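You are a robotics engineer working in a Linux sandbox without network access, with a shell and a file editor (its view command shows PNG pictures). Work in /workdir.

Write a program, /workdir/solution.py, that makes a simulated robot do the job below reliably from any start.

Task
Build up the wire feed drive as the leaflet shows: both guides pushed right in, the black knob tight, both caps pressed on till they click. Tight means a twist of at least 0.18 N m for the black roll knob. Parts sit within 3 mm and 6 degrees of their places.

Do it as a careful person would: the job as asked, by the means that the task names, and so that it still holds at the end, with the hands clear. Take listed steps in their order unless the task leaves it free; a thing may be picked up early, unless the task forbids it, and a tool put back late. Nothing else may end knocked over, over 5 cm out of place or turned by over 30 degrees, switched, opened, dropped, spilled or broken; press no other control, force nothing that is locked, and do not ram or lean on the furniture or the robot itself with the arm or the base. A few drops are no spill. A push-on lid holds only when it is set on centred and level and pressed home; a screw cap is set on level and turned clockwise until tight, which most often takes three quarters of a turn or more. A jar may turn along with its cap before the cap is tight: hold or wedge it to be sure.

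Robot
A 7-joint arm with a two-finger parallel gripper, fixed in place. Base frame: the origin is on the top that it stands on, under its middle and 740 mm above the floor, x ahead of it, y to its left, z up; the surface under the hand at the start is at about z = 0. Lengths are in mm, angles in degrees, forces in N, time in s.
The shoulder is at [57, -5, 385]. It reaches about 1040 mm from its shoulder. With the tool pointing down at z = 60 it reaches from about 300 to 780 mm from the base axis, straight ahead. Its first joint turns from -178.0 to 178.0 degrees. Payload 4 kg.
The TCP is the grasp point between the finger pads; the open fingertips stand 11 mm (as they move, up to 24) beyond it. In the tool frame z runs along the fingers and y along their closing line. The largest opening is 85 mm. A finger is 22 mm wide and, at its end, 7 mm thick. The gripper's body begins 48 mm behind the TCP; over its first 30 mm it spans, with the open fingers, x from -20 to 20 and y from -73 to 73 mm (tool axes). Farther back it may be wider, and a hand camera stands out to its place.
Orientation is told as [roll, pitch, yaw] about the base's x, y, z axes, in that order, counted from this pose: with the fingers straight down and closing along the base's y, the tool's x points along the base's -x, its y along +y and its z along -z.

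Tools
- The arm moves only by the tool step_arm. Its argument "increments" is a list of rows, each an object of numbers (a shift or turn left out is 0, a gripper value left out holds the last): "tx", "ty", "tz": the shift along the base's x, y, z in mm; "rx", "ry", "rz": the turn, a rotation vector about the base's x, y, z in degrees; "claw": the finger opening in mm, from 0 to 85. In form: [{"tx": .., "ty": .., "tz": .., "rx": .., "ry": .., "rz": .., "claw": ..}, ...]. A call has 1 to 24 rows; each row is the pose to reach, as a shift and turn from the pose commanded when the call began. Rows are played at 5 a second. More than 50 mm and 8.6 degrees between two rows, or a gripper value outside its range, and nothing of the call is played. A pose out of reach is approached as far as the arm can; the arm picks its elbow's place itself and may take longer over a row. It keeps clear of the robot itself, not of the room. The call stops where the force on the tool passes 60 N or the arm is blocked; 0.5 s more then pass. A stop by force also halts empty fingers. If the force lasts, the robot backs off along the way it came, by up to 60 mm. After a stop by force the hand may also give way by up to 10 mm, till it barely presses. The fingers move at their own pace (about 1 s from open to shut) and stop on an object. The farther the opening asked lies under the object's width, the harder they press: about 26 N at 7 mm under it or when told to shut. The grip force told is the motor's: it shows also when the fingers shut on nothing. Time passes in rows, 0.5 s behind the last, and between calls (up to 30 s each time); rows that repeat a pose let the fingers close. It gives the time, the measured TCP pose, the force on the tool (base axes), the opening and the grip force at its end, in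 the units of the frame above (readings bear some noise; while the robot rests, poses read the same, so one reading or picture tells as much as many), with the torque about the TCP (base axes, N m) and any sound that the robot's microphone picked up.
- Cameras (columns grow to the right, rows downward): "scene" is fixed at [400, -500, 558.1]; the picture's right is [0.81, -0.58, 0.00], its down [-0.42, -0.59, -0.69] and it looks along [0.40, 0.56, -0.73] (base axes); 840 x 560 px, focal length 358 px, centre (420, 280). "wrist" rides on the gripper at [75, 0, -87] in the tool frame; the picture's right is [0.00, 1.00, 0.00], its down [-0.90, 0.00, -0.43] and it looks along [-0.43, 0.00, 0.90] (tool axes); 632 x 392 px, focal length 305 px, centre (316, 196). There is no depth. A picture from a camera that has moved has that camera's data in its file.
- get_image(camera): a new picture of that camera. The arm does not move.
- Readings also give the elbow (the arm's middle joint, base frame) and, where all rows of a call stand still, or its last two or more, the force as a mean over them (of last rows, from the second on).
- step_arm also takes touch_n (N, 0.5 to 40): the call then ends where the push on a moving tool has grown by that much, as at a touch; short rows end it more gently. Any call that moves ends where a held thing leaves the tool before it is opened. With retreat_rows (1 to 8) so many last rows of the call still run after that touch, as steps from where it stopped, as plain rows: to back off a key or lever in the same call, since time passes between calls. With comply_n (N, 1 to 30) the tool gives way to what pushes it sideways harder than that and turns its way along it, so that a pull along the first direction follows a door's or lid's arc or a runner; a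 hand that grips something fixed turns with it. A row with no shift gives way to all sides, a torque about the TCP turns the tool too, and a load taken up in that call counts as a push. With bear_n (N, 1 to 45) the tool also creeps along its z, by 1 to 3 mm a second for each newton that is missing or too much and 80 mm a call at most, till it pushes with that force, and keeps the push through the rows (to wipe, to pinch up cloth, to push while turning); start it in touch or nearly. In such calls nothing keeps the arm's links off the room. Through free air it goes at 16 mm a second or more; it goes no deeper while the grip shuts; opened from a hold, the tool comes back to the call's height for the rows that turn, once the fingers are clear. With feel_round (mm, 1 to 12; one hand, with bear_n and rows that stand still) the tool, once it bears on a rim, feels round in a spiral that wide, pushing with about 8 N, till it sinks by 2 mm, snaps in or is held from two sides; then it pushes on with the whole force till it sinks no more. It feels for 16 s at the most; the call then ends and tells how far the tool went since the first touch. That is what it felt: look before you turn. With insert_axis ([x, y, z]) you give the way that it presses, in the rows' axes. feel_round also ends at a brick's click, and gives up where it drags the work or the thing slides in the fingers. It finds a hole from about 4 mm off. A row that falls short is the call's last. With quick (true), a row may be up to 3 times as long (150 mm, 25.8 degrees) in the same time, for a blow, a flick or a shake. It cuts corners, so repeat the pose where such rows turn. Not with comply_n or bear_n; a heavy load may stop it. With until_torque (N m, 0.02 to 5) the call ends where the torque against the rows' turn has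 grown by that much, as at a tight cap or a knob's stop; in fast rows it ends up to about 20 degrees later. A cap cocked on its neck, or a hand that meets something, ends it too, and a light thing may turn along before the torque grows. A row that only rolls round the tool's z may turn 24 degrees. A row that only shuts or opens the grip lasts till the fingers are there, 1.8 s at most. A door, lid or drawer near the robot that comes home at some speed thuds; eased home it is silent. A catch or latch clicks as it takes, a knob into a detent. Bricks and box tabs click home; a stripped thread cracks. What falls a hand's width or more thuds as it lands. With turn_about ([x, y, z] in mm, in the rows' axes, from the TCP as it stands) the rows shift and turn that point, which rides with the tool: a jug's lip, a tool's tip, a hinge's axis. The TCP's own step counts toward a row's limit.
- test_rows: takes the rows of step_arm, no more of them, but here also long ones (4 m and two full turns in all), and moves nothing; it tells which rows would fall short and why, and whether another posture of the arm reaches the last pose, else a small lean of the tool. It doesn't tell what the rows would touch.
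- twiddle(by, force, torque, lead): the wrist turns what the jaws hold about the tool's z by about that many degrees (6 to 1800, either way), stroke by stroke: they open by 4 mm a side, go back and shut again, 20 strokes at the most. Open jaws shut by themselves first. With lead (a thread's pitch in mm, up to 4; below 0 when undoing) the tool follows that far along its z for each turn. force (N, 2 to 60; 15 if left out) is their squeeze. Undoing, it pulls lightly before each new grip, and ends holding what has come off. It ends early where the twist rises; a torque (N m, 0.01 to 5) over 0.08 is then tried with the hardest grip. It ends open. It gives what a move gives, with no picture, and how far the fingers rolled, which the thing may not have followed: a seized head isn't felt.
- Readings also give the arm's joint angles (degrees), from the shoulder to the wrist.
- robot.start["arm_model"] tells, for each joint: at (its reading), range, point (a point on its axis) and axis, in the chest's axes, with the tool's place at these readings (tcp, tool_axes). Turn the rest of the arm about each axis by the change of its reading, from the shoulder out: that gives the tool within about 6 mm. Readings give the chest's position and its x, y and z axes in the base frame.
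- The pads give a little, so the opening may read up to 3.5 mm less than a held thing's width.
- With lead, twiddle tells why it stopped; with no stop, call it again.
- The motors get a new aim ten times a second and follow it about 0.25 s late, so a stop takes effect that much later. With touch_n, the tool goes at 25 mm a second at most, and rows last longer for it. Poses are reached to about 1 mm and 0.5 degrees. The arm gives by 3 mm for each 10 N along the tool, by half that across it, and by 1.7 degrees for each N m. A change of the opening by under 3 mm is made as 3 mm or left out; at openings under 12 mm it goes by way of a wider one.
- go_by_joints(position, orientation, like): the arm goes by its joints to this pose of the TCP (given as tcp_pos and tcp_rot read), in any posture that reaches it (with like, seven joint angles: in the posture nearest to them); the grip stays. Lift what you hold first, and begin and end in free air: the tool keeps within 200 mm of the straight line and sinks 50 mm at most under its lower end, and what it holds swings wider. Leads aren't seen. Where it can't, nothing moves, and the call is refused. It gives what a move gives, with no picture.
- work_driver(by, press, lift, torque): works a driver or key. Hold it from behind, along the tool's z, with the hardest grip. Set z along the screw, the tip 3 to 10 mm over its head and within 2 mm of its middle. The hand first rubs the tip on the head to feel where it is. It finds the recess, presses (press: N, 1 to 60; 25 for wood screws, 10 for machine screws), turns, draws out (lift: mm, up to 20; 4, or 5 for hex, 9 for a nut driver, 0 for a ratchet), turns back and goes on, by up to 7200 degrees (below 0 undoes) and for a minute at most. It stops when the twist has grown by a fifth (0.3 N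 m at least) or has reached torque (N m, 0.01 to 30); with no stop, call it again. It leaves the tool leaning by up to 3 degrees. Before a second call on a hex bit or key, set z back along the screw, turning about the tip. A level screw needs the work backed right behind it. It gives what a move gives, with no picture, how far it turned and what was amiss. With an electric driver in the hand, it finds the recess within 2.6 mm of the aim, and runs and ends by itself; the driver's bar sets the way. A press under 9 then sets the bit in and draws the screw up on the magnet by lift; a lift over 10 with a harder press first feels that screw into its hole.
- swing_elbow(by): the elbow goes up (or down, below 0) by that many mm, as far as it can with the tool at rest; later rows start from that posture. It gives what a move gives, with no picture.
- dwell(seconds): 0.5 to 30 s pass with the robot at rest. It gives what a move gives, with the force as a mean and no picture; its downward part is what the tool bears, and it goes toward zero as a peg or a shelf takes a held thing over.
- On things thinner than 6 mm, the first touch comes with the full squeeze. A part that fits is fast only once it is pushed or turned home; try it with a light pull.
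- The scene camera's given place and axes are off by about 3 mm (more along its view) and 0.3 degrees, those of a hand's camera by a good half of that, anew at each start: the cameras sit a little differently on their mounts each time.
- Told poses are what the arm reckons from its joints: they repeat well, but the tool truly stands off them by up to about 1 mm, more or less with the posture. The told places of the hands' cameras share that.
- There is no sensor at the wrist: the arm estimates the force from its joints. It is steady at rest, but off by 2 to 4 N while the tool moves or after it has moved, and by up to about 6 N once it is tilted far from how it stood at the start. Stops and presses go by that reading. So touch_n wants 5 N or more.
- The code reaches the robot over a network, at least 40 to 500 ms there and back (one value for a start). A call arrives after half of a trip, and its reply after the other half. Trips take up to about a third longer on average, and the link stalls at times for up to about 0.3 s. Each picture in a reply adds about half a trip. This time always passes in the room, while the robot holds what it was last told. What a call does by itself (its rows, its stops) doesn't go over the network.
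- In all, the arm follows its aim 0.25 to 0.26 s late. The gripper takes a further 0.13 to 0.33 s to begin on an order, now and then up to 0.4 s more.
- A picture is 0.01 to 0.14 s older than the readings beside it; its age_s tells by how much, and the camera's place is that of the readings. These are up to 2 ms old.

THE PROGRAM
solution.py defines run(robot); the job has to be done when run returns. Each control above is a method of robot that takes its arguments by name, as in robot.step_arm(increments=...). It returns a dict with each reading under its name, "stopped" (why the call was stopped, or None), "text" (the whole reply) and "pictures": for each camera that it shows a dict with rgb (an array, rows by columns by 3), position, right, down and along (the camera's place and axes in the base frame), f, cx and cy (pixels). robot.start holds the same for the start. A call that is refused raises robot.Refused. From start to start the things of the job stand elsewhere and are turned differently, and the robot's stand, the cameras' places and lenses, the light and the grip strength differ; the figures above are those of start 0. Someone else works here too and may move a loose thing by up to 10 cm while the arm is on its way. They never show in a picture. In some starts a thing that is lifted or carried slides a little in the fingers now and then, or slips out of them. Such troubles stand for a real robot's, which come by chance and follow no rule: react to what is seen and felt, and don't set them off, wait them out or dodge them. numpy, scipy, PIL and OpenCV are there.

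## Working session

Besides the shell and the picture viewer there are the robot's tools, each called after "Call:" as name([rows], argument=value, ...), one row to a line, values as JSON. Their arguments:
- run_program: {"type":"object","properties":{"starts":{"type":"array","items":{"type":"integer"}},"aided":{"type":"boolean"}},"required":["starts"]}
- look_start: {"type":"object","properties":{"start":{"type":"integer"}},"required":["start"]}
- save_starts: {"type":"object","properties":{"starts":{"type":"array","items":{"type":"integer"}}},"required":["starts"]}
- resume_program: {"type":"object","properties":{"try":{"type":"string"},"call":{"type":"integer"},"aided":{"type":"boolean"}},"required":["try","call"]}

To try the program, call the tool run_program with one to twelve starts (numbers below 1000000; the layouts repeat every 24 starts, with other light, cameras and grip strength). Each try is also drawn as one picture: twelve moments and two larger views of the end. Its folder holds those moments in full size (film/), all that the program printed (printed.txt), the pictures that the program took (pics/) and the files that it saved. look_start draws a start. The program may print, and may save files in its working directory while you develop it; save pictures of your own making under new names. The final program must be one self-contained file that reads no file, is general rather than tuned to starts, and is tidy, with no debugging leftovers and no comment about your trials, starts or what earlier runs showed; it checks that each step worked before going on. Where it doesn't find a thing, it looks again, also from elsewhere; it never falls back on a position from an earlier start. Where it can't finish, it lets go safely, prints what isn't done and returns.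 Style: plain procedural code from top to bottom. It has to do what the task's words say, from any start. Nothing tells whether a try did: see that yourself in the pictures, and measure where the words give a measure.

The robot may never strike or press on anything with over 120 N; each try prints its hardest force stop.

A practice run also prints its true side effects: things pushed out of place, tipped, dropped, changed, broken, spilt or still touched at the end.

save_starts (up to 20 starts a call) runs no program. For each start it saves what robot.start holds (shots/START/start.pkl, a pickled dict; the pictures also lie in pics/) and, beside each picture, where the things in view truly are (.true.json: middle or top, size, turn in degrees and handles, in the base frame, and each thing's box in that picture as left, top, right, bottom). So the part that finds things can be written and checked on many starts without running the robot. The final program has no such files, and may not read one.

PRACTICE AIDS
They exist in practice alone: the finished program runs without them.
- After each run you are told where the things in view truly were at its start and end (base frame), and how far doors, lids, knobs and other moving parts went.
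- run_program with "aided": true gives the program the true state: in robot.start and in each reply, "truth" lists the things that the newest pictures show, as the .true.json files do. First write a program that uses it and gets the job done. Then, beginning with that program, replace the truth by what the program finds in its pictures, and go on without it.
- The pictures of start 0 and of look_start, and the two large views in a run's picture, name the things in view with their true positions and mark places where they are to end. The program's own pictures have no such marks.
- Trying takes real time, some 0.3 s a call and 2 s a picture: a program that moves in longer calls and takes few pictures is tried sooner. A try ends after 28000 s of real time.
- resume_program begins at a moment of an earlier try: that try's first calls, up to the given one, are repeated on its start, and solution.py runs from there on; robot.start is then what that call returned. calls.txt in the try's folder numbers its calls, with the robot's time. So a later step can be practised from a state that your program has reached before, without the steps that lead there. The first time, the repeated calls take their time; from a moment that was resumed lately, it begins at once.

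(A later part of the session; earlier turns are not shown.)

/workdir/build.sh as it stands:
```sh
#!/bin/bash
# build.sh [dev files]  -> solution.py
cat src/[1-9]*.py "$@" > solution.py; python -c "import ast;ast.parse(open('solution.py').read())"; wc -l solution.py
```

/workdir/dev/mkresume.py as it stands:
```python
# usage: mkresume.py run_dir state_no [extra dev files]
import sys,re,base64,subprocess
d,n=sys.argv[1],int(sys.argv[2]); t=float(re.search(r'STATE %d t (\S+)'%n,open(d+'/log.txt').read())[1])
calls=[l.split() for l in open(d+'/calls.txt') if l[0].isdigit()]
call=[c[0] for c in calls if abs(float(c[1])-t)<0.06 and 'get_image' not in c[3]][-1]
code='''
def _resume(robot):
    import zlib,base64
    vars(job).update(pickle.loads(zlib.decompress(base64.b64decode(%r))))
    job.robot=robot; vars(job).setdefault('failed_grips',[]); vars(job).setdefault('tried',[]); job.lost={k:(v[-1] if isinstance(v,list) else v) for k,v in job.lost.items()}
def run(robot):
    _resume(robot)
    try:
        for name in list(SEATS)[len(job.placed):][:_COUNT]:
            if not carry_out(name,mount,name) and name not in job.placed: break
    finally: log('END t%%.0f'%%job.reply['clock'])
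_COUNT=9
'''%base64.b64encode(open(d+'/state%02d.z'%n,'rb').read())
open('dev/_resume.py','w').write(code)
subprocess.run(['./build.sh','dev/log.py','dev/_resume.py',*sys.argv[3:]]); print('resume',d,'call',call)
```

Call:
resume_program(try="037_start77", call=296, aided=true)

```text
start 77: the program ran to its end; ended at 909 s after 79 calls; force stops 0; side effects: none; picture: runs/039_start77/film.png
truly, at the start (base frame, mm): square-bored drive roll middle [638.0, 37.0, 6.0], turned 114.0 degrees; pressure arm middle [531.0, 391.0, 20.0], turned -121.0 degrees; pressure roller middle [399.0, 156.0, 6.0], turned 177.0 degrees; blue inlet guide middle [366.0, -136.0, 18.0], turned 135.0 degrees; brass outlet guide middle [327.0, -91.0, 18.0], turned -45.0 degrees; orange-knobbed tensioner middle [653.0, 228.0, 10.0], turned 173.0 degrees; black roll knob middle [538.0, 169.0, 12.0], turned -131.0 degrees; red pivot cap middle [256.0, 55.0, 8.0], turned 52.0 degrees; yellow axle cap middle [351.0, 25.0, 8.0], turned -40.0 degrees
truly, at the end (base frame, mm): square-bored drive roll middle [491.0, 32.0, 78.0], turned 45.0 degrees; pressure arm middle [516.0, -5.0, 82.0], turned -136.0 degrees; pressure roller middle [516.0, 7.0, 78.0], turned 130.0 degrees; blue inlet guide middle [538.0, 50.0, 78.0], turned -139.0 degrees; brass outlet guide middle [473.0, -15.0, 78.0], turned 134.0 degrees; orange-knobbed tensioner middle [470.0, -49.0, 94.0], turned -135.0 degrees; black roll knob middle [491.0, 32.0, 96.0], turned -94.0 degrees; red pivot cap middle [567.0, 34.0, 95.0], turned -53.0 degrees; yellow axle cap middle [516.0, 7.0, 94.0], turned -37.0 degrees; feed drive leaflet middle [717.0, -87.0, 133.0], turned -136.0 degrees; red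 tray middle [198.0, -226.0, 12.0], turned -135.0 degrees; cream swirl ring middle [102.0, -187.0, 8.0], turned -135.0 degrees
```

```bash
cd /workdir; grep -v "move {" runs/039_start77/log.txt | cut -c1-230; python dev/mkresume.py runs/037_start68 13
```

```text
STATE 1 t 733.7
MOUNT tensioner t734 cpu1
STRAIGHTEN_ARM t734 cpu1
SEARCH tensioner t734 cpu1
  look p001 t744.3 H[-295.4, -108.1, 158.6] F[-2.3, -0.2, 0.3] w85.1  
  sightings tensioner 1 [([-316.6, -54.6, 10.0], 90, 'seen1.00 edges0.66 col0.89 ap1.00'), ([-310.7, -61.3, 0.0], 0, 'seen1.00 edges0.55 col0.89 ap0.98')] TRUE [-270.4, -29.0, 9.8] tool[7.2, 25.2, 168.3] yaw-140 tilt90
  look p002 t746.4 H[-230.5, -25.9, 109.0] F[-1.9, 0.2, 0.7] w85.1  
  look p003 t754.2 H[-247.3, 28.9, 108.4] F[-0.6, 0.4, 0.3] w85.1  
  sightings tensioner 2 [([-316.8, -54.8, 9.8], 90, 'seen0.93 edges0.56 col0.83 ap0.95'), ([-310.5, -62.2, -0.2], 0, 'seen0.84 edges0.44 col0.84 ap0.94')] TRUE [-270.4, -29.0, 9.8] tool[22.3, -34.1, 109.3] yaw-140 tilt90
  FOUND tensioner [-230.8, 3.3, 9.8] slant90 p003
TAKE tensioner 0.2 t754 cpu2
  grip tier=1 turn270 w18 tilt55 room90.9 open32 at [-316.8, -54.8, 9.8] slant90
  look p004 t773.2 H[-268.0, -115.4, 57.5] F[-2.1, 0.3, 0.6] w32.4  
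  examine tensioner seen1.00 edges0.35 col0.83 ap0.97 moved [0.4 0. ] 0 TRUE [-270.4, -29.0, 9.8] tool[0.1, 53.0, 83.2] yaw-140 tilt90
SET_DOWN t780 cpu4
    swing [25, 68, -24, 100, 126, 62, -150] t782.0 H[-295.1, -79.1, 87.9] F[-2.1, 0.2, -1.3] w17.9  
    swing [24, 58, -18, 94, 91, 34, -126] t784.8 H[-277.8, -86.0, 88.1] F[-2.4, -1.4, -0.8] w17.9  
    swing [20, 57, -12, 81, 24, 34, -66] t789.0 H[-259.0, -91.9, 88.4] F[-0.7, 0.8, -0.5] w17.9  
    swing [16, 64, -6, 63, -8, 60, -43] t791.5 H[-241.4, -98.1, 87.9] F[-0.3, -0.4, -1.3] w17.9  
    swing [12, 76, -1, 41, -24, 88, -41] t793.7 H[-222.5, -104.1, 88.2] F[0.3, 0.1, -1.7] w17.9  
    swing [12, 79, -1, 40, -24, 87, -41] t794.6 H[-223.2, -103.9, 63.9] F[-0.6, 1.4, -1.1] w17.9  
TAKE tensioner 0.5 t800 cpu5
  grip tier=0 turn0 w6 tilt0 room64.5 open20 at [-220.0, -120.0, -0.2] slant0
  look p005 t807.5 H[-190.7, -115.2, 84.4] F[-0.2, -0.6, -0.4] w19.6  
  examine tensioner seen1.00 edges0.63 col0.79 ap0.97 moved [-0.2  0.1] 0 TRUE [-168.2, -110.6, 9.8] tool[-23.0, 1.1, 74.6] yaw100 tilt180
TAKE tensioner 0.5 t808 cpu5
  grip tier=2 turn90 w18 tilt35 room92.0 open32 at [-220.2, -119.9, 19.8] slant180
  look p006 t813.5 H[-211.8, -167.0, 77.9] F[-2.3, -0.6, 0.0] w31.5  
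  examine tensioner seen1.00 edges0.63 col0.77 ap0.92 moved [ 0.4 -2.1] 0 TRUE [-168.2, -110.6, 9.8] tool[-0.2, -52.9, 83.2] yaw100 tilt180
SET_DOWN t820 cpu6
    swing [33, 55, 0, 90, 24, 30, 84] t823.8 H[-217.5, -127.1, 68.9] F[-2.0, 0.1, -0.2] w17.9  
    swing [20, 57, -1, 83, -18, 39, 123] t826.7 H[-217.1, -120.9, 68.5] F[-1.6, -0.6, -1.2] w17.9  
    swing [8, 66, -2, 72, -36, 58, 137] t828.4 H[-216.3, -114.0, 68.4] F[-1.5, 1.6, -1.9] w17.9  
    swing [0, 78, -3, 59, -48, 78, 139] t830.2 H[-215.0, -106.9, 68.2] F[-1.0, 1.6, -2.0] w17.9  
    swing [0, 79, -3, 58, -48, 77, 140] t831.1 H[-215.3, -107.3, 55.6] F[-0.9, 1.8, -1.8] w17.9  
TAKE tensioner 0.5 t837 cpu7
  grip tier=1 turn270 w18 tilt55 room126.3 open32 at [-220.0, -120.0, 9.8] slant90
  look p007 t855.8 H[-247.3, -193.8, 57.6] F[-2.5, 0.1, -0.2] w31.5  
  examine tensioner seen1.00 edges0.57 col0.85 ap0.96 moved [-0.2  0. ] 0 TRUE [-173.7, -147.4, 9.8] tool[0.1, 53.1, 83.8] yaw-20 tilt90
SET_DOWN t863 cpu8
    swing [46, 67, 3, 68, 32, 61, -129] t865.1 H[-227.3, -139.0, 63.0] F[-2.0, -0.5, -0.5] w17.9  
    swing [34, 60, 3, 76, 11, 46, -106] t867.1 H[-222.6, -127.0, 63.0] F[-1.0, -0.8, -0.8] w17.9  
    swing [20, 60, 1, 77, -19, 46, -71] t869.6 H[-218.4, -116.2, 62.3] F[-0.2, 0.6, -1.1] w17.9  
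    swing [8, 67, 0, 70, -39, 60, -48] t871.5 H[-214.6, -105.3, 62.2] F[-1.1, 0.9, -0.7] w17.9  
TAKE tensioner 0.5 t877 cpu9
  grip tier=0 turn0 w6 tilt0 room48.7 open20 at [-220.0, -120.0, -0.2] slant0
  look p008 t882.3 H[-191.5, -130.2, 83.9] F[-1.1, -0.8, -0.3] w19.6  
  examine tensioner seen1.00 edges0.63 col0.72 ap0.99 moved [-0.5  0.7] 0 TRUE [-170.9, -137.5, 9.8] tool[-22.0, 0.2, 74.1] yaw-110 tilt0
PUT_ON_PIN tensioner t889 cpu9
    swing [19, 44, 0, 138, 15, -2, 101] t896.6 H[72.6, -176.4, 63.9] F[-0.9, -1.2, -1.0] w6.0  
    swing [17, 27, -2, 136, 2, 17, 114] t898.4 H[72.0, -176.5, 150.6] F[-0.6, 0.3, -0.7] w6.0  
    swing [-7, 34, -3, 116, 3, 30, 137] t900.4 H[71.8, -1.5, 150.4] F[-1.9, -0.2, -0.6] w6.0  
  look p009 t900.4 H[71.8, -1.5, 150.4] F[-1.9, -0.2, -0.6] w6.0  
  INHAND tensioner seen0.66 edges0.74 col0.91 ap0.09 [0.08 0.2  0.  ] [0. 0. 0.] TRUE [71.0, 22.6, 131.8] tool[-24.1, 0.9, 18.6] yaw0 tilt4
  bearings 2 seen1.00 edges0.94 col1.00 ap0.92 [ 0.05  0.06 -0.48] turn -0.00
  bearings 7 seen0.74 edges0.53 col0.72 ap0.44 [-0.  0.  0.] turn -0.77
  look p010 t909.0 H[72.4, -2.2, 165.9] F[-0.1, -0.3, 0.1] w10.8  
  bearings 2 seen1.00 edges0.94 col0.99 ap0.88 [-0.02  0.41  0.15] turn -0.00
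  bearings 7 seen0.84 edges0.56 col0.79 ap0.34 [-0. -0.  0.] turn -1.10
  SIGHTED tensioner seen0.91 edges0.79 col0.92 ap0.04 proud 0.9 yaw 0.2 TRUE [70.9, 22.1, 94.1] tool[-24.5, 1.5, 71.6] yaw0 tilt0
END t909
1630 solution.py
resume runs/037_start68 call 352
```

Call:
resume_program(try="037_start68", call=352, aided=true)

```text
start 68: the program ran to its end; ended at 1188 s after 90 calls; force stops 0; side effects: feed tensioner is still touched; picture: runs/040_start68/film.png
truly, at the start (base frame, mm): square-bored drive roll middle [210.0, 410.0, 6.0], turned -91.0 degrees; pressure arm middle [138.0, 512.0, 20.0], turned -93.0 degrees; pressure roller middle [376.0, 347.0, 6.0], turned 83.0 degrees; blue inlet guide middle [305.0, 163.0, 18.0], turned -180.0 degrees; brass outlet guide middle [245.0, 167.0, 18.0], turned 0.0 degrees; orange-knobbed tensioner middle [283.0, 556.0, 10.0], turned 125.0 degrees; black roll knob middle [39.0, 430.0, 12.0], turned 59.0 degrees; red pivot cap middle [87.0, 351.0, 8.0], turned 45.0 degrees; yellow axle cap middle [149.0, 273.0, 8.0], turned -53.0 degrees; feed drive leaflet middle [514.0, 337.0, 133.0], turned -90.0 degrees
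truly, at the end (base frame, mm): square-bored drive roll middle [274.0, 370.0, 78.0], turned 90.0 degrees; pressure arm middle [319.0, 362.0, 82.0], turned -90.0 degrees; pressure roller middle [310.0, 370.0, 78.0], turned -141.0 degrees; blue inlet guide middle [295.0, 416.0, 78.0], turned -122.0 degrees; orange-knobbed tensioner middle [95.0, 522.0, 135.0], turned -83.0 degrees; black roll knob middle [275.0, 370.0, 96.0], turned 83.0 degrees; red pivot cap middle [327.0, 425.0, 95.0], turned 30.0 degrees; yellow axle cap middle [310.0, 370.0, 93.0], turned 22.0 degrees; feed drive leaflet middle [514.0, 337.0, 133.0], turned -90.0 degrees
tensioner: it slipped out of the fingers
tensioner: there is no free spot to set it down
tensioner: there is no free spot to set it down
tensioner: there is no free spot to set it down
tensioner: there is no free spot to set it down
tensioner: there is no free spot to set it down
tensioner: there is no free spot to set it down
```

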